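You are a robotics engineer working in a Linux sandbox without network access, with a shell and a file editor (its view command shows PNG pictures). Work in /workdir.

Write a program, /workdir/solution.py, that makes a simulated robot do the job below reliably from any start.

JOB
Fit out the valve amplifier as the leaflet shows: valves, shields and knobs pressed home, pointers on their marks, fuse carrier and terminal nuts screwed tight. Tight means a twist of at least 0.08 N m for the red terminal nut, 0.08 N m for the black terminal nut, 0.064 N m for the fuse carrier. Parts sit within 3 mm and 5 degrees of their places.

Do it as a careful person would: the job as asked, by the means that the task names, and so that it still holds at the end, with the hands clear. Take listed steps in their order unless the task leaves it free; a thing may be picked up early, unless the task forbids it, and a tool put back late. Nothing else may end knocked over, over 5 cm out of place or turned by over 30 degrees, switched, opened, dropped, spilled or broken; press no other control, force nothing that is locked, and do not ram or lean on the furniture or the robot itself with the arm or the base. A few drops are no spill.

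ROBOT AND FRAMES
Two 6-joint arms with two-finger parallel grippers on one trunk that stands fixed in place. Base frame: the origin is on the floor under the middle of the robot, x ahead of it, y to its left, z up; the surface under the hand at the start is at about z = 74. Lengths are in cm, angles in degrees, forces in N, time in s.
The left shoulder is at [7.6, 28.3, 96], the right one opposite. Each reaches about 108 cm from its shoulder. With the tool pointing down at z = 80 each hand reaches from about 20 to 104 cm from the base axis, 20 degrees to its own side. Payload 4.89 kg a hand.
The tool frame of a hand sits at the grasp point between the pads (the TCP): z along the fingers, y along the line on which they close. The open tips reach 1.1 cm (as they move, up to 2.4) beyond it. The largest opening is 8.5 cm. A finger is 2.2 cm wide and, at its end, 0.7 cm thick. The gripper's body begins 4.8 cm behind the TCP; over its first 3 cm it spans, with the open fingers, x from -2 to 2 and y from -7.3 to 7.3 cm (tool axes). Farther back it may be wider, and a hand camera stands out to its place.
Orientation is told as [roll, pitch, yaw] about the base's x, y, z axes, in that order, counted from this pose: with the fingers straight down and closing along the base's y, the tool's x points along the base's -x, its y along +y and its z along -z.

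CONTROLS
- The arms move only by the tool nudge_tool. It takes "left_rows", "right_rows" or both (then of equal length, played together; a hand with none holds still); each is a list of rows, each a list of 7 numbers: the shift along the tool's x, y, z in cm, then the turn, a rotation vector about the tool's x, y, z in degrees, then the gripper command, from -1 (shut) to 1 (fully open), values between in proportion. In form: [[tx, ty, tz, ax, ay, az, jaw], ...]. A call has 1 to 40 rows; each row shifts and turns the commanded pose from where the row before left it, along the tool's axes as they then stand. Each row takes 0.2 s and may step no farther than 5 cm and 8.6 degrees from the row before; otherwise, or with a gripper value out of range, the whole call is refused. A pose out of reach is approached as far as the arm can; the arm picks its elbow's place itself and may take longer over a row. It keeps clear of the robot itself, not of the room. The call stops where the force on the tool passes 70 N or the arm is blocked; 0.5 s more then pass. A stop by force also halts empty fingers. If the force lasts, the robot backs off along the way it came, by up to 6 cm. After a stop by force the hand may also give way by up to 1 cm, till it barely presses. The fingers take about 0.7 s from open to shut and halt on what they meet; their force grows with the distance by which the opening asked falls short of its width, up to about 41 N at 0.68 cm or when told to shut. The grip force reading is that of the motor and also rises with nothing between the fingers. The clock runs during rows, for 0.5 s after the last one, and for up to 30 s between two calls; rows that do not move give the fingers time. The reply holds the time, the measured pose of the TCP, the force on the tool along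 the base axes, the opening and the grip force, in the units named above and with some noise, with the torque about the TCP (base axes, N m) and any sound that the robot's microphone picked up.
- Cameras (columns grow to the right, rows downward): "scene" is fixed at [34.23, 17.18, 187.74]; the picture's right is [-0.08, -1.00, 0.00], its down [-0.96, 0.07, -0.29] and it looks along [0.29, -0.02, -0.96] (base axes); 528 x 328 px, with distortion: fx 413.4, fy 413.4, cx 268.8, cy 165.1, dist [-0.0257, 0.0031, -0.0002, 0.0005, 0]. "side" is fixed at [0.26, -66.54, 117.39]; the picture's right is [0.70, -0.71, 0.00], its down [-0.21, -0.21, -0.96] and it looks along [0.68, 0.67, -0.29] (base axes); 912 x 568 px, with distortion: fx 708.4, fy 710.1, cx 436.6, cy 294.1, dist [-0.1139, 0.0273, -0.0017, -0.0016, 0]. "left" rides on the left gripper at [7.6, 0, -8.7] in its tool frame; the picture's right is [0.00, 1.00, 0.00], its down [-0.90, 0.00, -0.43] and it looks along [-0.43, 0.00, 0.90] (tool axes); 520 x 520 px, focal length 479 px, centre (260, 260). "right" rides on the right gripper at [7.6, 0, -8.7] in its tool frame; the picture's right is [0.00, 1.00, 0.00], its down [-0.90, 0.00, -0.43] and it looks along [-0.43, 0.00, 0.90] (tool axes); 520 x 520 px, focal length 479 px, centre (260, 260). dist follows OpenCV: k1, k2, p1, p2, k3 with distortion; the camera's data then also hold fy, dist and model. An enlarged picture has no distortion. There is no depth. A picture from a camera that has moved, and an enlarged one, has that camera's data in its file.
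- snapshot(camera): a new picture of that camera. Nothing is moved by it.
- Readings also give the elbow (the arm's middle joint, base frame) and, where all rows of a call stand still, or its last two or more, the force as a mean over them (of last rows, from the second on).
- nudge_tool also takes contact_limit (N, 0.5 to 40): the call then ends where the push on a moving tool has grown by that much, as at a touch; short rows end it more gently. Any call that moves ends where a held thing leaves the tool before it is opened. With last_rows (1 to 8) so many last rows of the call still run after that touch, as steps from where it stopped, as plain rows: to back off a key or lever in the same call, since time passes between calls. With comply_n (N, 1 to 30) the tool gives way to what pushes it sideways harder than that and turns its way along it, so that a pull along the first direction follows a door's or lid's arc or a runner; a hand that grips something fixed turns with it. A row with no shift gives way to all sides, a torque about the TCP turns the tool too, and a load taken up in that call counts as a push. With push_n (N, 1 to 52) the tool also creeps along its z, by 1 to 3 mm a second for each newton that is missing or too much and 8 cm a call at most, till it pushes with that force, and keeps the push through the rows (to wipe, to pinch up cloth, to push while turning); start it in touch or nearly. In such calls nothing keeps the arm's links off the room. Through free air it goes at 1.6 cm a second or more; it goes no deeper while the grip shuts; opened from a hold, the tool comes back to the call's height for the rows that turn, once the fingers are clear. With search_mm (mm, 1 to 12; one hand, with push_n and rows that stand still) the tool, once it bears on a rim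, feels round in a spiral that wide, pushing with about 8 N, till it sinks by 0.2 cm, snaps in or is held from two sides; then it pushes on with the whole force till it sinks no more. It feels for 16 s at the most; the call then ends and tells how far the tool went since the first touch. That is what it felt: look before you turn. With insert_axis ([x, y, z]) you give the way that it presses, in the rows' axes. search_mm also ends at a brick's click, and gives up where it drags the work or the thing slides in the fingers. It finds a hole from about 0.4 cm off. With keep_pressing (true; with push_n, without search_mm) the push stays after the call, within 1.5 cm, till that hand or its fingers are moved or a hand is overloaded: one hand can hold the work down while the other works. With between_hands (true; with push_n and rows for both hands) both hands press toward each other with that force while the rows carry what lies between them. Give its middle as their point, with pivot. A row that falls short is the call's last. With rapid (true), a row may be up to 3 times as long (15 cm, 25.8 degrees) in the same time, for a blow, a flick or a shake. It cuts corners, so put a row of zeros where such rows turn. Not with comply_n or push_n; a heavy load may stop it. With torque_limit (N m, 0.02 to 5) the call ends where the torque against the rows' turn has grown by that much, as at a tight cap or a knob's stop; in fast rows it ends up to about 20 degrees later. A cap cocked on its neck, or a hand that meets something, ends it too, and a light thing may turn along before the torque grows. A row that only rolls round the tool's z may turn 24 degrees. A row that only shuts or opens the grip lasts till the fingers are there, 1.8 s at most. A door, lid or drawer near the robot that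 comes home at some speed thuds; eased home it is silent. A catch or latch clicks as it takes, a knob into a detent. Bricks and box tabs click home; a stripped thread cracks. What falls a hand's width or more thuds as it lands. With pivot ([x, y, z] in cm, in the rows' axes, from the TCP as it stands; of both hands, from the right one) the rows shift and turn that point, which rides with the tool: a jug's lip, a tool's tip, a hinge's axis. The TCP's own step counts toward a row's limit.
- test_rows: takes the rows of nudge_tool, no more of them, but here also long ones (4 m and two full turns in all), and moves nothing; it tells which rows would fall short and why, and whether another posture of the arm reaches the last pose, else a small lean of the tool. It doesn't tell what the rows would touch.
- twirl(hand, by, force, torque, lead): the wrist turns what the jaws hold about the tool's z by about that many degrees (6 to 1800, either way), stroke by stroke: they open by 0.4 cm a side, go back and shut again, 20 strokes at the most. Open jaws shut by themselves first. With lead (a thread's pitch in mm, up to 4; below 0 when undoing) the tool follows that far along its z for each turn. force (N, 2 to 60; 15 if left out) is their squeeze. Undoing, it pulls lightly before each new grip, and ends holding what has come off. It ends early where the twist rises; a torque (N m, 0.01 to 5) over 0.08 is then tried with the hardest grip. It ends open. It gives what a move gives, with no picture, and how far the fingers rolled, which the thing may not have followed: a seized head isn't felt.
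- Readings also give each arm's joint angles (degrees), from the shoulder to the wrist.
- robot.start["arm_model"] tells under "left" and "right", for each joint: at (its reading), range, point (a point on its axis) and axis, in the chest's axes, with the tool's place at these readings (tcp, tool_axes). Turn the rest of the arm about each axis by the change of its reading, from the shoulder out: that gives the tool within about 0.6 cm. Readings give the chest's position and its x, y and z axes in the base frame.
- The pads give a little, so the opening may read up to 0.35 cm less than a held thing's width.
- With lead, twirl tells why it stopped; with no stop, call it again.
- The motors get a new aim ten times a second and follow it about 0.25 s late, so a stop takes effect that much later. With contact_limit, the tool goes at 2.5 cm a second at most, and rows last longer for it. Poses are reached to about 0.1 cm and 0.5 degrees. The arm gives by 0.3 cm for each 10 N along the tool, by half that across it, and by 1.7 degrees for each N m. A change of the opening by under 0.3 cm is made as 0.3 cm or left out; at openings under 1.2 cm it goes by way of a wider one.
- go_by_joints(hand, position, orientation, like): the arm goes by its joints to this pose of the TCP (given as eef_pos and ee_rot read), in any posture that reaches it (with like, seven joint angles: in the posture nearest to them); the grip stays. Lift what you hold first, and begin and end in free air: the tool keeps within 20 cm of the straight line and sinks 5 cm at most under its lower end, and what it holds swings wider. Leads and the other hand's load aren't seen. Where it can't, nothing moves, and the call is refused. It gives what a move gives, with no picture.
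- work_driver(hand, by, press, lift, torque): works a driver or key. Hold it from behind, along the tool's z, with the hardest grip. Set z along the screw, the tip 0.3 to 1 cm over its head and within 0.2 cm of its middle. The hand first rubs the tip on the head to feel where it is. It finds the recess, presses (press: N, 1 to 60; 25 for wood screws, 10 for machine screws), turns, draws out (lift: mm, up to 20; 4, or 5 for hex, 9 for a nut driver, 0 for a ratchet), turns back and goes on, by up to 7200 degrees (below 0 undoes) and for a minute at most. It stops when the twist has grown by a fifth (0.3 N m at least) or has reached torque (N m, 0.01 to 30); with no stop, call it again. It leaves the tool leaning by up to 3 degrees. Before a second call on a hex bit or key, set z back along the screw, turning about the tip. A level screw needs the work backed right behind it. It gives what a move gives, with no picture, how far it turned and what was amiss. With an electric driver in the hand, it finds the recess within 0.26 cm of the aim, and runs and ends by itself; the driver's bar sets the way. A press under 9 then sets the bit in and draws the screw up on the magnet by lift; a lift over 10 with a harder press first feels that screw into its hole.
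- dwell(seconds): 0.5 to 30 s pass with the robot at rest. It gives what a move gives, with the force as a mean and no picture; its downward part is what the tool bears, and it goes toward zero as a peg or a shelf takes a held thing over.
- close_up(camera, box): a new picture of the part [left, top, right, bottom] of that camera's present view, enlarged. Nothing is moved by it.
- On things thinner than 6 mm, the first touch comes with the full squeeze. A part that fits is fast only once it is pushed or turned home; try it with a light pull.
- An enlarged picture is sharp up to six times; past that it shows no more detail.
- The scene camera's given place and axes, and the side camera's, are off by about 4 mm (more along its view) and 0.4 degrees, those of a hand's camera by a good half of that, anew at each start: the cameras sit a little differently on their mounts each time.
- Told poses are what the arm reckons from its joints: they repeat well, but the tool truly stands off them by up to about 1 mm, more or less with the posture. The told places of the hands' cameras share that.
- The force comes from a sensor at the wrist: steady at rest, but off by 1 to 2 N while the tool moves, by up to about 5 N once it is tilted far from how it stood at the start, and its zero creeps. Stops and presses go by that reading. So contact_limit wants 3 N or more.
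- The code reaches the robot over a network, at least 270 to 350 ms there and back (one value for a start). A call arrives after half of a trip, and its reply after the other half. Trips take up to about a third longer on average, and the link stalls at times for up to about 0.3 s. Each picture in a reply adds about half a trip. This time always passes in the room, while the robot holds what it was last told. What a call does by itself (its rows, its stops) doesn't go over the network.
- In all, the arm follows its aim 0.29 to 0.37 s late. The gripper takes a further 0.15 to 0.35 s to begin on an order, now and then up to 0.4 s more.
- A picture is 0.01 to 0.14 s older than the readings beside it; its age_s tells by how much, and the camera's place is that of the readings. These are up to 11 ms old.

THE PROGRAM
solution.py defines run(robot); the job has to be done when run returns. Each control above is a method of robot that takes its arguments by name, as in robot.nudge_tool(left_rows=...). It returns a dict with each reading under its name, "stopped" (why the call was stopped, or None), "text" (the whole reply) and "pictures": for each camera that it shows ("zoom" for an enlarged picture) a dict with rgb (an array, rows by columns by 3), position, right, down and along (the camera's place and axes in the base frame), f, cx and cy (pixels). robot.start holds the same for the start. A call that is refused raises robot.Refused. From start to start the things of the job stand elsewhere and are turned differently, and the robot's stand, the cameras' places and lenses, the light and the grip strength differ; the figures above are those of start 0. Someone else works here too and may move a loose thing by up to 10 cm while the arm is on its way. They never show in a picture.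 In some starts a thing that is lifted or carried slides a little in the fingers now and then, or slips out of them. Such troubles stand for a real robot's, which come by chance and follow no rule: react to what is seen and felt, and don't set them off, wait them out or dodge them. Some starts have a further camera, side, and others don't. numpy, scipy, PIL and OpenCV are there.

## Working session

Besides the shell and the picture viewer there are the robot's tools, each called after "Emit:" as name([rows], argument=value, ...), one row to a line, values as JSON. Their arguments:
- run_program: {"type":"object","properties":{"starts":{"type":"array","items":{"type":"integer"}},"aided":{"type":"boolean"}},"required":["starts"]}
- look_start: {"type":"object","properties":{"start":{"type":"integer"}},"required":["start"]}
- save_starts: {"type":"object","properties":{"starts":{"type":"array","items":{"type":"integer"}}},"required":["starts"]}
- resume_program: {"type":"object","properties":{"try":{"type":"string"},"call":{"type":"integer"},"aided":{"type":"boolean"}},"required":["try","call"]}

Start 0 reads:
t: 0.0
left_eef_pos: [56.84, 34.58, 102.22]
left_ee_rot: [0.0, 0.0, 0.0]
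left_ft_force: [0.0, 0.0, 0.0]
left_torque: [0.0, 0.0, 0.0]
left_grip_width: 8.53
left_grasp_force: 0.1
left_joint angles: [-6.8, 3.1, 0.0, 104.7, 107.8, 90.0, -6.9]
left_elbow: [8.41, 41.59, 138.41]
right_eef_pos: [53.77, -15.56, 111.03]
right_ee_rot: [0.1, 0.0, 0.0]
right_ft_force: [0.0, 0.0, 0.0]
right_torque: [0.0, 0.0, 0.0]
right_grip_width: 8.53
right_grasp_force: 0.1
right_joint angles: [14.7, 5.2, 0.0, 89.3, 94.5, 89.9, 14.8]
right_elbow: [9.59, -40.31, 138.3]
chest position: [-0.01, -0.02, 96.0]
chest axes: [[1.0, -0.0002, 0.0], [0.0002, 1.0, 0.0], [0.0, 0.0, 1.0]]
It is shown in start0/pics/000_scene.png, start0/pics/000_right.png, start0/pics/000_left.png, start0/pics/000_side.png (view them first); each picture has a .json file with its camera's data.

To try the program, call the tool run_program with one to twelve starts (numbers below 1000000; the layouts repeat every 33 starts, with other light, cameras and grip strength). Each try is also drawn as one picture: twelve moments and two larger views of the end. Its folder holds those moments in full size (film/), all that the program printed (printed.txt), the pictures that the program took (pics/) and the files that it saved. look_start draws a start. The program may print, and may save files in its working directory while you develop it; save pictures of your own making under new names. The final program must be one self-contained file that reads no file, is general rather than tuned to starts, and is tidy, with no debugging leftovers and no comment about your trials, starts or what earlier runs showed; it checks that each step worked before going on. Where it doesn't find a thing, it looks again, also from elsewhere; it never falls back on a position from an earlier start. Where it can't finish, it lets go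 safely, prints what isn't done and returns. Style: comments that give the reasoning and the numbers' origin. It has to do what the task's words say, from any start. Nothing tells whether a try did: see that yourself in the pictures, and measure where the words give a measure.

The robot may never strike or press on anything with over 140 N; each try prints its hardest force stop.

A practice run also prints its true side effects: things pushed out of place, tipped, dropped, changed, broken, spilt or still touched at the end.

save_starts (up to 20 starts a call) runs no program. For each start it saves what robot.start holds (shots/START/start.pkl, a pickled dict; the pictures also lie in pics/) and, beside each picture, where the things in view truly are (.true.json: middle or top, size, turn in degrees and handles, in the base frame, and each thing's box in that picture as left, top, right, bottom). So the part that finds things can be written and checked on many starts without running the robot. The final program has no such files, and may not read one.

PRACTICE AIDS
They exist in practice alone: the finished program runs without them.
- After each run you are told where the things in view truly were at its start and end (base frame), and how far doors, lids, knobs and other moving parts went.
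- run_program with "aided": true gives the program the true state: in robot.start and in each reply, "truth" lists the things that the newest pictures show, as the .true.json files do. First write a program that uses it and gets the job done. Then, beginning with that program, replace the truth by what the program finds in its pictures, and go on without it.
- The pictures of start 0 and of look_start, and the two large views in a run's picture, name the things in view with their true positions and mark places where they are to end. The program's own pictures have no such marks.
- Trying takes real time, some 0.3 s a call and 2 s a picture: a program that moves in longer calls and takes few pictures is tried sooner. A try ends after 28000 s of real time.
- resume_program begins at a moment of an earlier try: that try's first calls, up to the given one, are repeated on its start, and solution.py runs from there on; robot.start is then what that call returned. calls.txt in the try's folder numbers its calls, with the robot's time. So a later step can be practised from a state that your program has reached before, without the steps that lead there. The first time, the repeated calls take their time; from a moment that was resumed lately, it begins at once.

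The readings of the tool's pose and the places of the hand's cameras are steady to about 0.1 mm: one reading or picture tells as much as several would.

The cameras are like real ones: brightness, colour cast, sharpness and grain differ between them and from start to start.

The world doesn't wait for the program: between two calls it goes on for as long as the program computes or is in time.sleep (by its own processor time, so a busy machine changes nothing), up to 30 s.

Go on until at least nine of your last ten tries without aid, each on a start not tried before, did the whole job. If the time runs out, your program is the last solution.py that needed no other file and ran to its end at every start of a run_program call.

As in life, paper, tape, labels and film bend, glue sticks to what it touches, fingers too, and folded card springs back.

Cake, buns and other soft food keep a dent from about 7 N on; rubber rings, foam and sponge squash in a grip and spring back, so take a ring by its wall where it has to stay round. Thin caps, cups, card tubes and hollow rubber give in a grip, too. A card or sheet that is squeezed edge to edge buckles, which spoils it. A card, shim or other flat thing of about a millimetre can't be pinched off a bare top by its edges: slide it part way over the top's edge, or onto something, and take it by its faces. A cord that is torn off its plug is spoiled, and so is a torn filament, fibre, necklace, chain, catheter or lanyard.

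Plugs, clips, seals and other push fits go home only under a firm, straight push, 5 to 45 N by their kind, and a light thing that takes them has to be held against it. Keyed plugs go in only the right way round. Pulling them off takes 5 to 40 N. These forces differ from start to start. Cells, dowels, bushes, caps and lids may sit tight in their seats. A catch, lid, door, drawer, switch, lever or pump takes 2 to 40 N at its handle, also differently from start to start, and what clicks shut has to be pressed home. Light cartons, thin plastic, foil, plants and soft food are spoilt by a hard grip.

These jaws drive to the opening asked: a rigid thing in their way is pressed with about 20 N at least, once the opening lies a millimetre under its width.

```bash
cd /workdir; ls -laR . | head -60; for f in start0/pics/*.json; do echo $f; cat $f; echo; done; nproc; free -g; python3 -V; pip list 2>/dev/null
```

```text
.:
total 16
drwxr-xr-x  4 agent agent 4096 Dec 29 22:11 .
drwxr-xr-x 22 root  root  4096 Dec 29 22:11 ..
drwxr-xr-x  2 agent agent 4096 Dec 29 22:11 pics
drwxr-xr-x  3 agent agent 4096 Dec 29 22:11 start0

./pics:
total 8
drwxr-xr-x 2 agent agent 4096 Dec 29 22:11 .
drwxr-xr-x 4 agent agent 4096 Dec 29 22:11 ..

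./start0:
total 12
drwxr-xr-x 3 agent agent 4096 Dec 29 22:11 .
drwxr-xr-x 4 agent agent 4096 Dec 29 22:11 ..
drwxr-xr-x 2 agent agent 4096 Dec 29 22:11 pics

./start0/pics:
total 1708
drwxr-xr-x 2 agent agent   4096 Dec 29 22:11 .
drwxr-xr-x 3 agent agent   4096 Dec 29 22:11 ..
-rw-r--r-- 1 agent agent    193 Jan  1  1970 000_left.json
-rw-r--r-- 1 agent agent 281129 Jan  1  1970 000_left.png
-rw-r--r-- 1 agent agent    194 Jan  1  1970 000_right.json
-rw-r--r-- 1 agent agent 393245 Jan  1  1970 000_right.png
-rw-r--r-- 1 agent agent    274 Jan  1  1970 000_scene.json
-rw-r--r-- 1 agent agent 229665 Jan  1  1970 000_scene.png
-rw-r--r-- 1 agent agent    274 Jan  1  1970 000_side.json
-rw-r--r-- 1 agent agent 808109 Jan  1  1970 000_side.png
start0/pics/000_left.json
{"position": [49.31, 34.5, 110.93], "right": [-0.0002, 1.0, 0.0013], "down": [0.9031, -0.0004, 0.4294], "along": [0.4294, 0.0011, -0.9031], "f": 479.1, "cx": 260.0, "cy": 260.0, "age_s": 0.039}
start0/pics/000_right.json
{"position": [46.15, -15.65, 119.7], "right": [-0.0006, 1.0, 0.0025], "down": [0.9031, -0.0005, 0.4294], "along": [0.4294, 0.0025, -0.9031], "f": 479.1, "cx": 260.0, "cy": 260.0, "age_s": 0.055}
start0/pics/000_scene.json
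{"position": [34.23, 17.18, 187.74], "right": [-0.078, -0.997, 0.0], "down": [-0.9553, 0.0747, -0.2859], "along": [0.2851, -0.0223, -0.9582], "f": 413.4, "cx": 268.8, "cy": 165.1, "fy": 413.4, "dist": [-0.0257, 0.0031, -0.0002, 0.0005, 0], "model": "radial", "age_s": 0.063}
start0/pics/000_side.json
{"position": [0.26, -66.54, 117.39], "right": [0.7008, -0.7134, 0.0], "down": [-0.21, -0.2063, -0.9557], "along": [0.6818, 0.6698, -0.2943], "f": 708.4, "cx": 436.6, "cy": 294.1, "fy": 710.1, "dist": [-0.1139, 0.0273, -0.0017, -0.0016, 0], "model": "radial", "age_s": 0.067}
2
               total        used        free      shared  buff/cache   available
Mem:               3           0           3           0           0           3
Swap:              0           0           0
Python 3.13.15
```

View /workdir/start0/pics/000_scene.png

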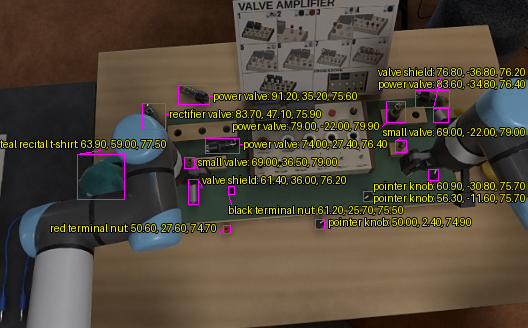

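View /workdir/start0/pics/000_right.png

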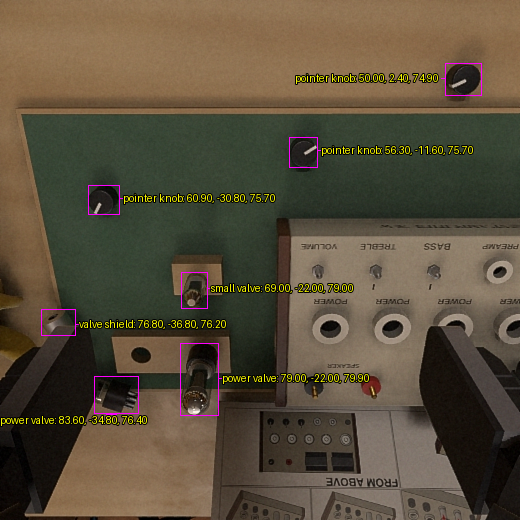

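View /workdir/start0/pics/000_left.png

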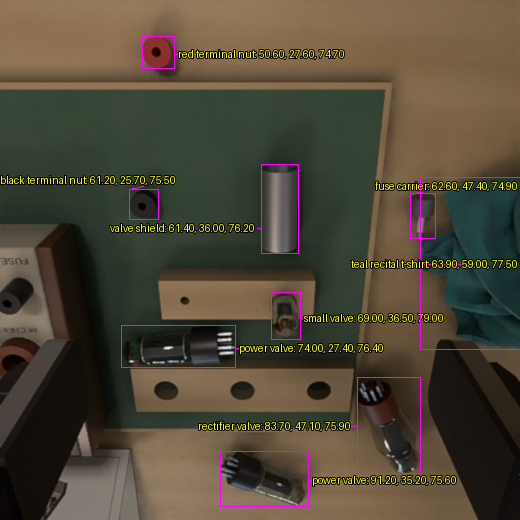

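View /workdir/start0/pics/000_side.png

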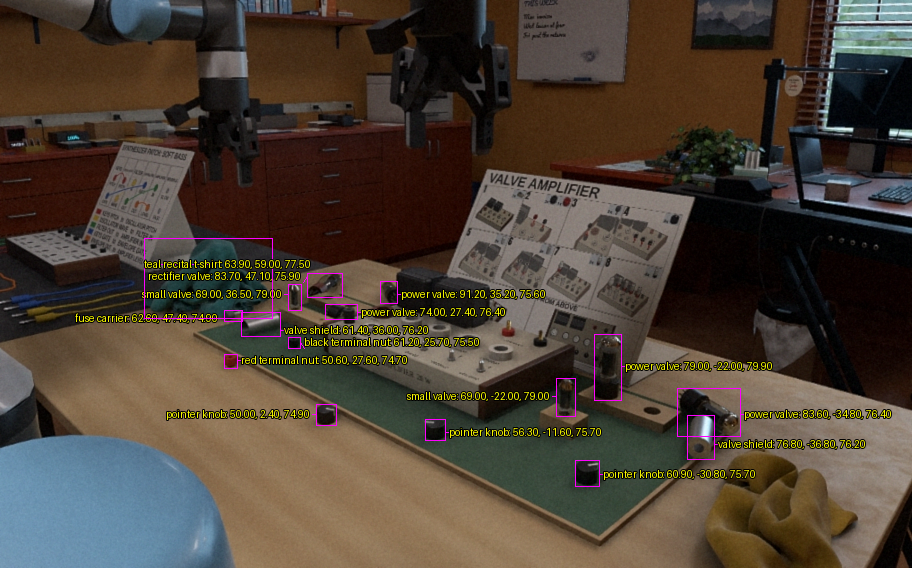

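Emit:
save_starts(starts=[0,1,2,3,4,5,6,7,8,9,10,11,12,13,14,15,16,17,18,19])

```text
shots/0: start.pkl, pics/000_scene.true.json, pics/000_right.true.json, pics/000_left.true.json, pics/000_side.true.json
shots/1: start.pkl, pics/000_scene.true.json, pics/000_right.true.json, pics/000_left.true.json, pics/000_side.true.json
shots/2: start.pkl, pics/000_scene.true.json, pics/000_right.true.json, pics/000_left.true.json, pics/000_side.true.json
shots/3: start.pkl, pics/000_scene.true.json, pics/000_right.true.json, pics/000_left.true.json, pics/000_side.true.json
shots/4: start.pkl, pics/000_scene.true.json, pics/000_right.true.json, pics/000_left.true.json, pics/000_side.true.json
shots/5: start.pkl, pics/000_scene.true.json, pics/000_right.true.json, pics/000_left.true.json, pics/000_side.true.json
shots/6: start.pkl, pics/000_scene.true.json, pics/000_right.true.json, pics/000_left.true.json, pics/000_side.true.json
shots/7: start.pkl, pics/000_scene.true.json, pics/000_right.true.json, pics/000_left.true.json, pics/000_side.true.json
shots/8: start.pkl, pics/000_scene.true.json, pics/000_right.true.json, pics/000_left.true.json, pics/000_side.true.json
shots/9: start.pkl, pics/000_scene.true.json, pics/000_right.true.json, pics/000_left.true.json, pics/000_side.true.json
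shots/10: start.pkl, pics/000_scene.true.json, pics/000_right.true.json, pics/000_left.true.json, pics/000_side.true.json
shots/11: start.pkl, pics/000_scene.true.json, pics/000_right.true.json, pics/000_left.true.json, pics/000_side.true.json
shots/12: start.pkl, pics/000_scene.true.json, pics/000_right.true.json, pics/000_left.true.json, pics/000_side.true.json
shots/13: start.pkl, pics/000_scene.true.json, pics/000_right.true.json, pics/000_left.true.json, pics/000_side.true.json
shots/14: start.pkl, pics/000_scene.true.json, pics/000_right.true.json, pics/000_left.true.json, pics/000_side.true.json
shots/15: start.pkl, pics/000_scene.true.json, pics/000_right.true.json, pics/000_left.true.json, pics/000_side.true.json
shots/16: start.pkl, pics/000_scene.true.json, pics/000_right.true.json, pics/000_left.true.json, pics/000_side.true.json
shots/17: start.pkl, pics/000_scene.true.json, pics/000_right.true.json, pics/000_left.true.json, pics/000_side.true.json
shots/18: start.pkl, pics/000_scene.true.json, pics/000_right.true.json, pics/000_left.true.json, pics/000_side.true.json
shots/19: start.pkl, pics/000_scene.true.json, pics/000_right.true.json, pics/000_left.true.json, pics/000_side.true.json
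```

```bash
cd /workdir; python3 -c "
import numpy, scipy, cv2, PIL
print(numpy.__version__, scipy.__version__, cv2.__version__, PIL.__version__)
import pkgutil
print([m.name for m in pkgutil.iter_modules() if 'site-packages' in str(m.module_finder)])
"; which gcc g++ cc clang; df -h /workdir /tmp; lscpu | head -30
```

```text
2.3.5 1.16.1 4.12.0 12.3.0
['OpenGL', 'PIL', 'absl', 'etils', 'fsspec', 'glfw', 'importlib_resources', 'mujoco', 'numpy', 'scipy', 'typing_extensions', 'zipp']
Filesystem      Size  Used Avail Use% Mounted on
/dev/vda        252G  1.5G   80G   2% /
/dev/vda        252G  1.5G   80G   2% /which: no gcc in (/usr/local/sbin:/usr/local/bin:/usr/sbin:/usr/bin:/sbin:/bin)
which: no g++ in (/usr/local/sbin:/usr/local/bin:/usr/sbin:/usr/bin:/sbin:/bin)
which: no cc in (/usr/local/sbin:/usr/local/bin:/usr/sbin:/usr/bin:/sbin:/bin)
which: no clang in (/usr/local/sbin:/usr/local/bin:/usr/sbin:/usr/bin:/sbin:/bin)
bash: lscpu: command not found
```

Emit:
save_starts(starts=[20,21,22,23,24,25,26,27,28,29,30,31,32])

```text
shots/20: start.pkl, pics/000_scene.true.json, pics/000_right.true.json, pics/000_left.true.json, pics/000_side.true.json
shots/21: start.pkl, pics/000_scene.true.json, pics/000_right.true.json, pics/000_left.true.json, pics/000_side.true.json
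shots/22: start.pkl, pics/000_scene.true.json, pics/000_right.true.json, pics/000_left.true.json, pics/000_side.true.json
shots/23: start.pkl, pics/000_scene.true.json, pics/000_right.true.json, pics/000_left.true.json, pics/000_side.true.json
shots/24: start.pkl, pics/000_scene.true.json, pics/000_right.true.json, pics/000_left.true.json, pics/000_side.true.json
shots/25: start.pkl, pics/000_scene.true.json, pics/000_right.true.json, pics/000_left.true.json, pics/000_side.true.json
shots/26: start.pkl, pics/000_scene.true.json, pics/000_right.true.json, pics/000_left.true.json, pics/000_side.true.json
shots/27: start.pkl, pics/000_scene.true.json, pics/000_right.true.json, pics/000_left.true.json, pics/000_side.true.json
shots/28: start.pkl, pics/000_scene.true.json, pics/000_right.true.json, pics/000_left.true.json, pics/000_side.true.json
shots/29: start.pkl, pics/000_scene.true.json, pics/000_right.true.json, pics/000_left.true.json, pics/000_side.true.json
shots/30: start.pkl, pics/000_scene.true.json, pics/000_right.true.json, pics/000_left.true.json, pics/000_side.true.json
shots/31: start.pkl, pics/000_scene.true.json, pics/000_right.true.json, pics/000_left.true.json, pics/000_side.true.json
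shots/32: start.pkl, pics/000_scene.true.json, pics/000_right.true.json, pics/000_left.true.json, pics/000_side.true.json
```

```bash
cd /workdir; mkdir -p dev view; cat > dev/summ.py <<'EOF'
import json,glob,pickle
for s in range(33):
    d=pickle.load(open(f'shots/{s}/start.pkl','rb'))
    seen={}
    for f in glob.glob(f'shots/{s}/pics/*.true.json'):
        for t in json.load(open(f))['things']:
            seen[(t['name'],tuple(t['centre']))]=t
    print('---',s,list(d['pictures']),d['left_eef_pos'],d['right_eef_pos'], d['pictures']['scene']['rgb'].shape, d['pictures']['left']['rgb'].shape, d['pictures']['left']['f'])
    print('   ', '; '.join(f"{t['name'].replace(' valve','').replace('pointer ','').replace(' terminal','').replace('valve ','')} {t['centre']} t{t.get('tilt')}" for t in seen.values()))
EOF
python3 dev/summ.py
```

```text
--- 0 ['scene', 'right', 'left', 'side'] [56.84, 34.58, 102.22] [53.77, -15.56, 111.03] (328, 528, 3) (520, 520, 3) 479.1
    rectifier [83.7, 47.1, 75.9] t87; power [74.0, 27.4, 76.4] t92; power [91.2, 35.2, 75.6] t93; power [79.0, -22.0, 79.9] t0; power [83.6, -34.8, 76.4] t92; small [69.0, 36.5, 79.0] t0; shield [61.4, 36.0, 76.2] t90; small [69.0, -22.0, 79.0] t0; shield [76.8, -36.8, 76.2] t90; knob [56.3, -11.6, 75.7] t0; knob [50.0, 2.4, 74.9] t0; knob [60.9, -30.8, 75.7] t0; red nut [50.6, 27.6, 74.7] t0; black nut [61.2, 25.7, 75.5] t0; fuse carrier [62.6, 47.4, 74.9] t90; teal recital t-shirt [63.9, 59.0, 77.5] tNone
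--- 1 ['scene', 'right', 'left', 'side'] [59.28, 34.77, 101.66] [58.08, -12.61, 103.43] (328, 528, 3) (520, 520, 3) 479.1
    rectifier [101.7, 38.1, 75.9] t86; power [94.6, 29.8, 76.4] t92; power [84.0, 33.5, 76.4] t92; power [91.8, -30.3, 76.4] t92; power [103.0, -23.2, 75.6] t92; small [79.0, 41.5, 79.0] t0; shield [67.5, 28.6, 76.2] t90; small [79.0, -17.0, 79.0] t0; shield [77.0, -21.8, 76.2] t90; knob [60.2, -0.9, 74.9] t0; knob [64.1, -16.0, 75.7] t0; knob [73.1, -27.5, 75.7] t0; red nut [61.0, 16.9, 74.9] t90; black nut [60.6, 22.9, 74.7] t0; fuse carrier [82.1, 37.7, 75.7] t90; teal recital t-shirt [73.9, 64.0, 77.5] tNone
--- 2 ['scene', 'right', 'left', 'side'] [52.46, 19.81, 106.25] [69.17, -41.68, 103.22] (328, 528, 3) (520, 520, 3) 479.1
    rectifier [93.5, 19.5, 80.2] t0; power [93.4, 26.7, 76.4] t92; power [89.0, 11.0, 79.9] t0; power [87.8, -49.1, 76.4] t92; power [80.1, -55.6, 75.9] t86; small [79.0, 21.5, 79.0] t0; shield [64.8, 12.6, 76.2] t90; small [79.0, -37.0, 79.0] t0; shield [89.5, -54.4, 75.9] t100; knob [56.6, -34.7, 74.9] t0; knob [65.0, -36.2, 75.7] t0; knob [70.3, -47.8, 75.7] t0; red nut [68.2, 6.0, 75.5] t0; black nut [66.9, -2.3, 75.5] t0; fuse carrier [73.4, 22.6, 75.7] t90; duster [77.7, -64.2, 75.6] tNone
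--- 3 ['scene', 'right', 'left', 'side'] [48.72, 27.69, 110.44] [59.47, -20.72, 103.17] (328, 528, 3) (520, 520, 3) 479.1
    rectifier [89.2, 30.0, 75.9] t87; power [84.7, 40.6, 76.3] t93; power [79.0, 26.0, 79.9] t0; power [86.6, -22.6, 76.0] t85; power [81.7, -34.5, 76.4] t92; small [69.0, 36.5, 79.0] t0; shield [53.1, 29.1, 76.2] t90; small [69.0, -22.0, 79.0] t0; shield [72.0, -31.0, 76.2] t90; knob [50.4, -14.5, 74.9] t0; knob [56.1, -7.3, 75.7] t0; knob [63.5, -34.7, 75.7] t0; red nut [62.4, 27.8, 75.5] t0; black nut [53.6, 12.0, 75.5] t0; fuse carrier [70.9, 40.0, 75.7] t90; amplifier chassis [73.0, 3.0, 80.5] t0
--- 4 ['scene', 'right', 'left', 'side'] [57.1, 24.53, 107.79] [53.02, -18.23, 107.36] (328, 528, 3) (520, 520, 3) 479.1
    rectifier [90.1, 25.7, 75.9] t87; power [86.8, 39.8, 75.6] t92; power [74.0, 37.2, 76.4] t92; power [65.0, -48.2, 75.6] t92; power [86.7, -33.7, 76.0] t85; small [69.0, 31.5, 79.0] t0; shield [59.1, 28.7, 76.2] t90; small [69.0, -27.0, 79.0] t0; shield [83.8, -39.2, 76.2] t90; knob [50.8, -15.3, 74.9] t0; knob [50.1, -3.1, 74.9] t0; knob [61.1, -34.4, 75.7] t0; red nut [53.6, 29.0, 75.5] t0; black nut [50.0, 4.9, 74.9] t90; fuse carrier [65.9, 34.5, 75.7] t90; amplifier chassis [73.0, -2.0, 80.5] t0
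--- 5 ['scene', 'right', 'left', 'side'] [54.59, 12.88, 109.85] [49.89, -25.41, 105.2] (328, 528, 3) (520, 520, 3) 479.1
    rectifier [89.0, 18.0, 80.5] t0; power [97.5, 29.1, 75.6] t92; power [101.2, 13.2, 75.6] t92; power [77.1, -53.4, 76.1] t82; power [97.6, -45.0, 76.0] t85; small [79.0, 21.5, 79.0] t0; shield [64.7, 21.7, 76.2] t90; small [79.0, -37.0, 79.0] t0; shield [90.3, -49.1, 76.2] t90; knob [60.3, -20.7, 75.2] t86; knob [63.4, -40.6, 75.7] t0; knob [71.0, -41.1, 75.7] t0; red nut [67.3, -0.3, 75.5] t0; black nut [71.9, 12.1, 75.5] t0; fuse carrier [82.6, 21.1, 75.7] t90
--- 6 ['scene', 'right', 'left', 'side'] [65.61, 28.16, 108.49] [59.93, -29.85, 107.8] (328, 528, 3) (520, 520, 3) 479.1
    rectifier [94.1, 33.2, 76.7] t87; power [93.2, 43.2, 75.6] t92; power [102.8, 18.1, 75.6] t92; power [85.5, -43.2, 76.2] t82; power [97.3, -39.3, 75.6] t92; small [79.0, 31.5, 79.0] t0; shield [67.4, 29.7, 76.2] t90; small [79.0, -27.0, 79.0] t0; shield [94.9, -29.3, 76.2] t89; knob [60.1, -11.7, 74.9] t0; knob [63.2, -5.5, 75.7] t0; knob [72.9, -39.2, 75.7] t0; red nut [69.1, 8.2, 75.5] t0; black nut [62.9, 23.7, 75.5] t0; fuse carrier [79.5, 20.1, 75.7] t90; teal recital t-shirt [73.9, 54.0, 77.5] tNone
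--- 7 ['scene', 'right', 'left', 'side'] [51.79, 21.49, 111.7] [60.21, -22.65, 111.36] (328, 528, 3) (520, 520, 3) 479.1
    rectifier [95.4, 35.4, 76.2] t97; power [95.6, 17.3, 76.2] t97; power [93.9, 25.3, 79.6] t0; power [97.8, -40.9, 75.6] t92; power [79.4, -36.3, 76.4] t92; small [79.0, 26.5, 79.0] t0; shield [70.8, 20.0, 76.2] t90; small [79.0, -32.0, 79.0] t0; shield [91.3, -44.6, 76.2] t90; knob [67.7, -7.2, 75.7] t0; knob [62.6, -26.1, 75.7] t0; knob [71.6, -46.4, 75.7] t0; red nut [68.2, 10.3, 75.5] t0; black nut [58.0, 6.0, 74.7] t0; fuse carrier [58.8, 30.2, 74.9] t90; amplifier chassis [83.0, -7.0, 80.5] t0
--- 8 ['scene', 'right', 'left', 'side'] [51.61, 21.96, 110.49] [60.73, -29.58, 108.59] (328, 528, 3) (520, 520, 3) 479.1
    rectifier [78.7, 23.9, 76.7] t87; power [74.0, 30.0, 79.9] t0; power [82.0, 39.2, 75.6] t92; power [69.6, -30.1, 76.4] t92; power [83.2, -43.4, 75.9] t85; small [64.0, 26.5, 79.0] t0; shield [49.7, 12.5, 76.2] t90; small [64.0, -32.0, 79.0] t0; shield [72.5, -45.4, 76.2] t90; knob [53.9, -23.4, 75.7] t0; knob [58.5, -30.7, 75.7] t0; knob [49.7, -43.7, 75.7] t0; red nut [57.3, 19.1, 75.5] t0; black nut [53.5, 2.6, 75.5] t0; fuse carrier [45.3, 27.8, 74.9] t90; amplifier chassis [68.0, -7.0, 80.5] t0
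--- 9 ['scene', 'right', 'left', 'side'] [52.48, 28.62, 102.61] [57.01, -25.95, 105.18] (328, 528, 3) (520, 520, 3) 479.1
    rectifier [87.1, 33.9, 75.9] t87; power [87.0, 22.1, 76.0] t84; power [83.8, 14.5, 76.4] t92; power [73.3, -31.7, 76.4] t92; power [73.5, -46.8, 76.3] t94; small [69.0, 26.5, 79.0] t0; shield [55.8, 24.3, 76.2] t90; small [69.0, -32.0, 79.0] t0; shield [67.4, -42.8, 76.2] t90; knob [53.7, -25.9, 75.7] t0; knob [40.8, -21.0, 74.9] t0; knob [46.4, -39.1, 74.9] t0; red nut [60.5, 26.2, 75.5] t0; black nut [53.9, 7.9, 75.5] t0; fuse carrier [70.6, 15.8, 75.7] t90; teal recital t-shirt [63.9, 49.0, 77.5] tNone
--- 10 ['scene', 'right', 'left', 'side'] [64.52, 35.47, 105.04] [64.01, -21.93, 106.94] (328, 528, 3) (520, 520, 3) 479.1
    rectifier [85.1, 37.0, 75.9] t86; power [69.0, 30.3, 76.4] t92; power [82.2, 25.2, 75.8] t88; power [67.6, -32.5, 76.4] t92; power [61.6, -38.5, 76.1] t82; small [64.0, 36.5, 79.0] t0; shield [53.8, 33.3, 76.2] t90; small [64.0, -22.0, 79.0] t0; shield [68.5, -23.1, 76.2] t90; knob [52.4, -7.7, 75.7] t0; knob [45.7, -25.5, 74.9] t0; knob [57.4, -26.7, 75.7] t0; red nut [42.8, 17.5, 74.7] t0; black nut [58.0, 28.8, 75.5] t0; fuse carrier [58.2, 33.6, 75.7] t90; teal recital t-shirt [58.9, 59.0, 77.5] tNone
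--- 11 ['scene', 'right', 'left', 'side'] [53.54, 16.56, 101.82] [67.28, -41.78, 103.61] (328, 528, 3) (520, 520, 3) 479.1
    rectifier [84.3, 13.1, 76.7] t87; power [93.2, 26.4, 76.3] t93; power [94.0, 10.0, 76.4] t92; power [83.5, -58.0, 75.6] t92; power [93.1, -47.2, 76.4] t92; small [79.0, 21.5, 79.0] t0; shield [68.6, 4.9, 76.2] t90; small [79.0, -37.0, 79.0] t0; shield [79.4, -47.9, 76.2] t90; knob [66.2, -19.1, 75.7] t0; knob [74.7, -41.0, 75.7] t0; knob [63.2, -43.9, 75.7] t0; red nut [60.8, 3.8, 74.7] t0; black nut [66.7, 1.9, 75.5] t0; fuse carrier [65.7, 26.0, 75.7] t90; duster [77.7, -64.4, 75.5] tNone
--- 12 ['scene', 'right', 'left', 'side'] [56.45, 18.46, 105.58] [61.26, -33.68, 109.59] (328, 528, 3) (520, 520, 3) 479.1
    rectifier [99.1, 17.6, 75.9] t87; power [94.4, 24.1, 79.6] t0; power [92.3, 31.3, 76.0] t99; power [83.3, -49.1, 76.4] t93; power [82.6, -36.6, 76.4] t92; small [79.0, 21.5, 79.0] t0; shield [64.2, 21.4, 76.2] t90; small [79.0, -37.0, 79.0] t0; shield [77.1, -56.0, 75.8] t97; knob [61.0, -30.2, 74.9] t0; knob [67.0, -13.5, 75.7] t0; knob [69.4, -49.1, 75.7] t0; red nut [71.3, 8.1, 75.5] t0; black nut [67.0, -0.3, 75.5] t0; fuse carrier [72.7, 27.9, 75.7] t90; teal recital t-shirt [73.9, 44.0, 77.5] tNone
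--- 13 ['scene', 'right', 'left', 'side'] [54.14, 14.47, 101.94] [55.65, -23.39, 102.49] (328, 528, 3) (520, 520, 3) 479.1
    rectifier [91.8, 36.6, 75.9] t87; power [94.1, 27.6, 76.4] t92; power [89.0, 16.0, 79.9] t0; power [82.9, -45.9, 76.4] t92; power [102.0, -50.2, 75.6] t92; small [79.0, 26.5, 79.0] t0; shield [69.4, 5.9, 76.2] t90; small [79.0, -32.0, 79.0] t0; shield [76.0, -51.0, 75.4] t90; knob [66.2, -24.0, 75.7] t0; knob [62.7, -35.9, 75.7] t0; knob [65.2, -43.1, 75.7] t0; red nut [54.4, 4.1, 74.7] t0; black nut [55.0, 11.1, 74.7] t0; fuse carrier [82.3, 33.0, 75.7] t90; green work board [79.0, -7.0, 75.5] t0
--- 14 ['scene', 'right', 'left', 'side'] [53.68, 16.14, 106.15] [55.39, -23.22, 102.4] (328, 528, 3) (520, 520, 3) 479.1
    rectifier [89.9, 20.7, 76.7] t85; power [91.8, 35.0, 75.9] t85; power [78.5, 22.3, 76.4] t93; power [89.3, -41.1, 76.4] t92; power [83.2, -44.2, 76.4] t92; small [74.0, 26.5, 79.0] t0; shield [48.1, 20.4, 75.4] t90; small [74.0, -32.0, 79.0] t0; shield [71.9, -39.0, 76.2] t90; knob [60.9, -12.5, 75.7] t0; knob [59.3, -28.2, 75.7] t0; knob [60.5, -42.4, 75.7] t0; red nut [59.0, 10.4, 75.5] t0; black nut [64.3, 15.0, 75.5] t0; fuse carrier [69.5, 22.2, 75.7] t90; amplifier chassis [78.0, -7.0, 80.5] t0
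--- 15 ['scene', 'right', 'left', 'side'] [62.29, 24.16, 103.28] [57.51, -28.01, 108.13] (328, 528, 3) (520, 520, 3) 479.1
    rectifier [84.0, 28.0, 80.5] t0; power [90.9, 29.0, 76.1] t82; power [89.5, 34.7, 76.4] t92; power [88.9, -22.9, 76.4] t92; power [84.4, -39.4, 76.4] t92; small [74.0, 31.5, 79.0] t0; shield [43.4, 11.7, 75.4] t90; small [74.0, -27.0, 79.0] t0; shield [73.1, -39.7, 76.2] t90; knob [64.1, -9.6, 75.7] t0; knob [44.6, -21.2, 74.9] t0; knob [62.6, -37.3, 75.7] t0; red nut [60.9, 12.1, 75.5] t0; black nut [59.6, 19.5, 75.5] t0; fuse carrier [59.2, 33.5, 75.7] t90; amplifier chassis [78.0, -2.0, 80.5] t0
--- 16 ['scene', 'right', 'left', 'side'] [55.42, 21.05, 105.7] [67.7, -32.69, 106.61] (328, 528, 3) (520, 520, 3) 479.1
    rectifier [83.2, 47.5, 75.9] t86; power [92.9, 30.7, 76.0] t85; power [78.8, 22.2, 76.4] t92; power [87.1, -39.0, 76.4] t93; power [76.3, -45.2, 75.9] t85; small [74.0, 31.5, 79.0] t0; shield [53.9, 14.1, 75.4] t90; small [74.0, -27.0, 79.0] t0; shield [79.8, -33.2, 76.2] t90; knob [69.4, -26.0, 75.7] t0; knob [62.3, -7.6, 75.7] t0; knob [70.2, -35.4, 75.7] t0; red nut [57.7, 19.2, 75.5] t0; black nut [55.3, 6.0, 74.7] t0; fuse carrier [71.0, 24.6, 75.7] t90; duster [72.7, -54.2, 75.6] tNone
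--- 17 ['scene', 'right', 'left', 'side'] [59.38, 26.28, 107.37] [62.94, -29.43, 111.55] (328, 528, 3) (520, 520, 3) 479.1
    rectifier [90.0, 28.0, 76.0] t88; power [82.3, 44.5, 76.2] t100; power [92.8, 34.7, 75.6] t92; power [87.1, -23.1, 76.2] t100; power [92.5, -33.3, 75.6] t92; small [69.0, 36.5, 79.0] t0; shield [50.3, 11.1, 75.8] t99; small [69.0, -22.0, 79.0] t0; shield [73.4, -36.8, 76.2] t90; knob [57.3, -24.2, 75.7] t0; knob [42.1, -0.6, 74.9] t0; knob [59.0, -34.9, 75.7] t0; red nut [48.1, 15.8, 74.7] t0; black nut [52.6, 35.6, 75.5] t0; fuse carrier [58.1, 40.7, 75.7] t90; amplifier chassis [73.0, 3.0, 80.5] t0
--- 18 ['scene', 'right', 'left', 'side'] [67.47, 29.95, 107.22] [54.25, -14.05, 108.3] (328, 528, 3) (520, 520, 3) 479.1
    rectifier [92.5, 28.5, 76.2] t96; power [92.6, 33.6, 76.0] t85; power [84.0, 26.0, 79.9] t0; power [85.8, -37.1, 76.3] t96; power [71.2, -34.7, 76.4] t92; small [74.0, 36.5, 79.0] t0; shield [52.2, 13.5, 75.4] t90; small [74.0, -22.0, 79.0] t0; shield [79.1, -40.4, 75.4] t90; knob [59.1, -14.4, 75.7] t0; knob [62.3, -3.6, 75.7] t0; knob [50.6, -30.5, 74.9] t0; red nut [60.5, 30.5, 75.5] t0; black nut [58.3, 14.5, 75.5] t0; fuse carrier [66.9, 43.9, 75.1] t96; amplifier chassis [78.0, 3.0, 80.5] t0
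--- 19 ['scene', 'right', 'left', 'side'] [53.71, 16.14, 112.18] [61.11, -41.6, 108.74] (328, 528, 3) (520, 520, 3) 479.1
    rectifier [79.0, 17.2, 76.7] t87; power [83.9, 31.6, 75.6] t92; power [92.0, 25.7, 76.0] t84; power [86.1, -57.5, 75.6] t93; power [78.5, -42.1, 76.4] t92; small [74.0, 21.5, 79.0] t0; shield [46.9, -1.1, 75.4] t90; small [74.0, -37.0, 79.0] t0; shield [78.5, -52.2, 76.2] t90; knob [64.2, -13.0, 75.7] t0; knob [47.8, -32.6, 74.9] t0; knob [67.7, -50.0, 75.7] t0; red nut [66.7, 15.2, 75.5] t0; black nut [58.8, 0.2, 75.5] t0; fuse carrier [61.4, 24.6, 75.7] t90; duster [72.7, -64.2, 75.6] tNone
--- 20 ['scene', 'right', 'left', 'side'] [53.44, 27.25, 105.26] [57.02, -24.68, 109.34] (328, 528, 3) (520, 520, 3) 479.1
    rectifier [84.1, 21.3, 75.9] t88; power [81.8, 32.0, 76.1] t100; power [83.3, 45.7, 75.6] t92; power [78.8, -26.6, 76.4] t92; power [62.2, -40.3, 76.4] t92; small [64.0, 31.5, 79.0] t0; shield [59.0, 23.5, 76.2] t90; small [64.0, -27.0, 79.0] t0; shield [70.8, -41.3, 76.2] t90; knob [53.5, -14.5, 75.7] t0; knob [51.2, -8.4, 75.7] t0; knob [56.7, -33.7, 75.7] t0; red nut [55.4, 10.6, 75.5] t0; black nut [39.2, 5.4, 74.7] t0; fuse carrier [55.5, 36.0, 75.7] t90; teal recital t-shirt [58.9, 54.0, 77.5] tNone
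--- 21 ['scene', 'right', 'left', 'side'] [54.7, 12.27, 109.81] [66.88, -42.7, 105.12] (328, 528, 3) (520, 520, 3) 479.1
    rectifier [79.7, 15.6, 76.7] t87; power [93.5, 27.0, 76.0] t85; power [88.5, 34.7, 76.1] t101; power [86.6, -45.5, 76.4] t92; power [74.9, -38.1, 76.4] t92; small [74.0, 26.5, 79.0] t0; shield [62.6, 6.0, 76.2] t90; small [74.0, -32.0, 79.0] t0; shield [73.4, -45.8, 76.2] t90; knob [58.4, -22.2, 75.7] t0; knob [64.9, -16.8, 75.7] t0; knob [68.1, -36.2, 75.7] t0; red nut [55.0, 15.2, 74.7] t0; black nut [67.7, 14.9, 75.5] t0; fuse carrier [59.8, 27.2, 75.7] t90; duster [72.7, -59.2, 75.6] tNone
--- 22 ['scene', 'right', 'left', 'side'] [52.09, 20.66, 110.29] [48.86, -27.5, 108.83] (328, 528, 3) (520, 520, 3) 479.1
    rectifier [91.6, 26.0, 76.5] t79; power [88.1, 35.8, 76.4] t92; power [89.3, 18.8, 76.4] t92; power [88.7, -34.3, 76.4] t92; power [85.6, -40.2, 76.4] t92; small [74.0, 31.5, 79.0] t0; shield [63.4, 8.1, 76.2] t90; small [74.0, -27.0, 79.0] t0; shield [94.9, -26.7, 75.4] t90; knob [61.7, -29.8, 75.7] t0; knob [56.4, -19.3, 75.3] t23; knob [69.2, -31.2, 75.7] t0; red nut [55.2, 8.8, 74.7] t0; black nut [55.8, 25.7, 74.7] t0; fuse carrier [65.4, 35.1, 75.7] t90
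--- 23 ['scene', 'right', 'left', 'side'] [59.41, 42.25, 110.43] [54.3, -13.84, 104.16] (328, 528, 3) (520, 520, 3) 479.1
    rectifier [96.6, 37.4, 76.5] t79; power [94.8, 51.9, 75.6] t92; power [88.9, 45.0, 79.9] t0; power [92.2, -29.0, 76.4] t92; power [84.0, -17.4, 76.4] t92; small [79.0, 41.5, 79.0] t0; shield [73.6, 38.8, 76.2] t90; small [79.0, -17.0, 79.0] t0; shield [82.3, -25.2, 76.2] t90; knob [61.2, 4.7, 75.3] t21; knob [61.1, -9.0, 75.2] t86; knob [51.4, -22.6, 74.9] t0; red nut [60.3, 26.7, 74.7] t0; black nut [56.3, 17.0, 74.7] t0; fuse carrier [63.9, 42.8, 75.7] t90; teal recital t-shirt [73.9, 64.0, 77.5] tNone
--- 24 ['scene', 'right', 'left', 'side'] [52.2, 20.36, 112.06] [67.65, -27.88, 106.09] (328, 528, 3) (520, 520, 3) 479.1
    rectifier [84.6, 28.5, 76.7] t87; power [90.0, 42.8, 75.6] t92; power [105.0, 29.3, 75.6] t92; power [79.5, -37.0, 76.4] t92; power [99.2, -33.0, 75.6] t92; small [79.0, 31.5, 79.0] t0; shield [63.1, 31.2, 76.2] t90; small [79.0, -27.0, 79.0] t0; shield [95.2, -40.0, 76.2] t90; knob [65.5, -2.1, 75.7] t0; knob [57.9, -7.3, 74.9] t0; knob [72.2, -41.4, 75.7] t0; red nut [66.9, 6.1, 75.5] t0; black nut [72.8, 18.5, 75.5] t0; fuse carrier [67.7, 38.0, 75.7] t90; duster [77.7, -54.2, 75.6] tNone
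--- 25 ['scene', 'right', 'left', 'side'] [52.74, 18.96, 111.41] [60.09, -38.45, 104.88] (328, 528, 3) (520, 520, 3) 479.1
    rectifier [91.5, 25.1, 75.9] t87; power [73.4, 36.2, 75.6] t92; power [87.7, 13.4, 76.0] t85; power [78.9, -54.2, 76.2] t100; power [73.3, -45.7, 76.4] t92; small [69.0, 21.5, 79.0] t0; shield [45.8, 12.2, 75.4] t90; small [69.0, -37.0, 79.0] t0; shield [85.1, -45.1, 76.2] t91; knob [57.5, -17.5, 75.7] t0; knob [50.1, -14.7, 74.9] t0; knob [48.5, -43.1, 74.9] t0; red nut [56.1, 16.6, 75.5] t0; black nut [53.5, 0.3, 75.5] t0; fuse carrier [58.7, 31.0, 74.9] t90; duster [67.7, -64.2, 75.6] tNone
--- 26 ['scene', 'right', 'left', 'side'] [61.17, 17.78, 106.28] [53.48, -31.65, 108.36] (328, 528, 3) (520, 520, 3) 479.1
    rectifier [87.9, 22.1, 75.9] t86; power [80.6, 41.9, 75.6] t92; power [74.0, 16.0, 79.9] t0; power [79.4, -32.4, 76.4] t93; power [65.8, -47.4, 76.2] t90; small [64.0, 26.5, 79.0] t0; shield [51.7, 24.3, 76.2] t90; small [64.0, -32.0, 79.0] t0; shield [73.8, -45.1, 76.2] t90; knob [41.7, -27.9, 74.9] t0; knob [49.4, -22.1, 75.7] t0; knob [50.2, -40.7, 75.7] t0; red nut [39.7, 1.7, 74.7] t0; black nut [49.1, 12.4, 75.5] t0; fuse carrier [63.1, 32.4, 75.7] t90; amplifier chassis [68.0, -7.0, 80.5] t0
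--- 27 ['scene', 'right', 'left', 'side'] [62.12, 20.56, 109.2] [67.34, -40.45, 103.72] (328, 528, 3) (520, 520, 3) 479.1
    rectifier [84.4, 28.9, 76.7] t87; power [84.0, 38.9, 75.6] t92; power [104.2, 31.0, 75.6] t92; power [98.5, -43.8, 75.9] t85; power [93.8, -33.5, 76.4] t92; small [79.0, 26.5, 79.0] t0; shield [67.2, 7.6, 76.2] t90; small [79.0, -32.0, 79.0] t0; shield [82.5, -44.9, 76.2] t90; knob [60.9, -26.9, 74.9] t0; knob [62.6, -19.4, 75.7] t0; knob [73.2, -38.0, 75.7] t0; red nut [62.7, 6.9, 75.5] t0; black nut [64.2, 20.4, 75.5] t0; fuse carrier [72.9, 17.4, 75.7] t90; duster [77.7, -59.2, 75.6] tNone
--- 28 ['scene', 'right', 'left', 'side'] [53.77, 15.78, 104.47] [60.93, -22.85, 108.38] (328, 528, 3) (520, 520, 3) 479.1
    rectifier [84.0, 23.0, 80.5] t0; power [79.4, 30.4, 76.4] t92; power [97.5, 28.6, 75.6] t92; power [76.5, -41.1, 76.4] t92; power [90.6, -28.0, 76.2] t97; small [74.0, 26.5, 79.0] t0; shield [59.7, 12.5, 76.2] t90; small [74.0, -32.0, 79.0] t0; shield [79.4, -31.6, 76.2] t90; knob [64.9, -22.2, 75.7] t0; knob [68.5, -29.9, 75.7] t0; knob [56.5, -36.7, 75.3] t25; red nut [66.3, 26.7, 75.5] t0; black nut [65.2, -0.8, 75.5] t0; fuse carrier [57.6, 26.8, 75.7] t90; amplifier chassis [78.0, -7.0, 80.5] t0
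--- 29 ['scene', 'right', 'left', 'side'] [68.15, 33.95, 101.65] [54.75, -23.72, 105.0] (328, 528, 3) (520, 520, 3) 479.1
    rectifier [95.4, 30.6, 75.9] t86; power [93.5, 38.9, 76.0] t85; power [79.1, 31.2, 76.4] t92; power [77.3, -28.9, 76.4] t92; power [73.3, -36.1, 76.4] t92; small [74.0, 36.5, 79.0] t0; shield [60.2, 15.4, 76.2] t90; small [74.0, -22.0, 79.0] t0; shield [94.6, -23.0, 75.4] t90; knob [57.6, -16.8, 75.7] t0; knob [63.4, -19.0, 75.7] t0; knob [66.7, -30.1, 75.7] t0; red nut [54.7, 27.0, 74.7] t0; black nut [50.6, 34.0, 74.7] t0; fuse carrier [69.6, 43.4, 75.7] t90; teal recital t-shirt [68.9, 59.0, 77.5] tNone
--- 30 ['scene', 'right', 'left', 'side'] [51.58, 22.1, 110.98] [52.69, -28.08, 108.38] (328, 528, 3) (520, 520, 3) 479.1
    rectifier [68.5, 28.9, 76.7] t87; power [74.0, 35.0, 79.9] t0; power [87.6, 28.6, 75.6] t92; power [74.1, -46.0, 75.6] t92; power [76.9, -49.8, 75.6] t91; small [64.0, 31.5, 79.0] t0; shield [35.9, 13.3, 75.4] t90; small [64.0, -27.0, 79.0] t0; shield [61.7, -34.4, 76.2] t90; knob [42.9, -21.8, 74.9] t0; knob [51.0, -6.1, 75.7] t0; knob [37.9, -31.5, 74.9] t0; red nut [56.3, 22.3, 75.5] t0; black nut [44.8, 12.2, 74.9] t90; fuse carrier [50.6, 34.9, 75.7] t90; duster [62.7, -54.3, 75.5] tNone
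--- 31 ['scene', 'right', 'left', 'side'] [55.4, 24.75, 104.79] [51.82, -21.44, 106.02] (328, 528, 3) (520, 520, 3) 479.1
    rectifier [79.2, 25.3, 76.7] t87; power [100.1, 30.8, 75.6] t92; power [93.2, 18.1, 75.9] t85; power [66.9, -52.9, 75.6] t92; power [80.3, -43.9, 76.4] t92; small [74.0, 26.5, 79.0] t0; shield [46.5, 3.3, 75.4] t90; small [74.0, -32.0, 79.0] t0; shield [92.4, -39.8, 75.4] t90; knob [61.4, -17.5, 75.7] t0; knob [55.1, -24.6, 74.9] t0; knob [68.2, -37.9, 75.7] t0; red nut [55.1, 12.3, 74.7] t0; black nut [63.8, 1.0, 75.5] t0; fuse carrier [63.6, 31.8, 75.7] t90; teal recital t-shirt [68.9, 49.0, 77.5] tNone
--- 32 ['scene', 'right', 'left', 'side'] [63.59, 23.65, 106.84] [51.97, -36.99, 103.89] (328, 528, 3) (520, 520, 3) 479.1
    rectifier [86.6, 30.6, 75.9] t87; power [77.4, 31.6, 75.6] t92; power [83.5, 16.7, 76.4] t92; power [72.2, -50.8, 76.4] t92; power [92.4, -42.7, 75.6] t92; small [69.0, 21.5, 79.0] t0; shield [49.5, 3.2, 75.7] t98; small [69.0, -37.0, 79.0] t0; shield [66.5, -53.3, 76.1] t105; knob [47.2, -23.9, 74.9] t0; knob [55.5, -22.1, 75.7] t0; knob [37.8, -42.2, 74.9] t0; red nut [42.3, 6.5, 74.7] t0; black nut [52.8, -6.0, 75.5] t0; fuse carrier [71.1, 26.3, 75.7] t90; teal recital t-shirt [63.9, 44.0, 77.5] tNone
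```

```bash
cd /workdir; cat > dev/mont.py <<'EOF'
import pickle,sys,cv2,numpy as np
def mont(ims,cols,w=None):
    h=max(i.shape[0] for i in ims); w=max(i.shape[1] for i in ims)
    rows=(len(ims)+cols-1)//cols
    M=np.zeros((rows*h,cols*w,3),np.uint8)
    for k,i in enumerate(ims):
        if i.ndim==2: i=np.dstack([i]*3)
        M[k//cols*h:k//cols*h+i.shape[0],k%cols*w:k%cols*w+i.shape[1]]=i
    return M
if __name__=='__main__':
    for a in range(0,33,12):
        ims=[]
        for s in range(a,min(a+12,33)):
            d=pickle.load(open(f'shots/{s}/start.pkl','rb'))
            im=d['pictures']['scene']['rgb'][...,::-1].copy()
            im=cv2.resize(im,(528,328))
            cv2.putText(im,str(s),(5,20),0,0.7,(0,255,255),2)
            ims.append(im)
        cv2.imwrite(f'view/scenes{a}.png',mont(ims,3))
EOF
python3 dev/mont.py
```

```text
(no output)
```

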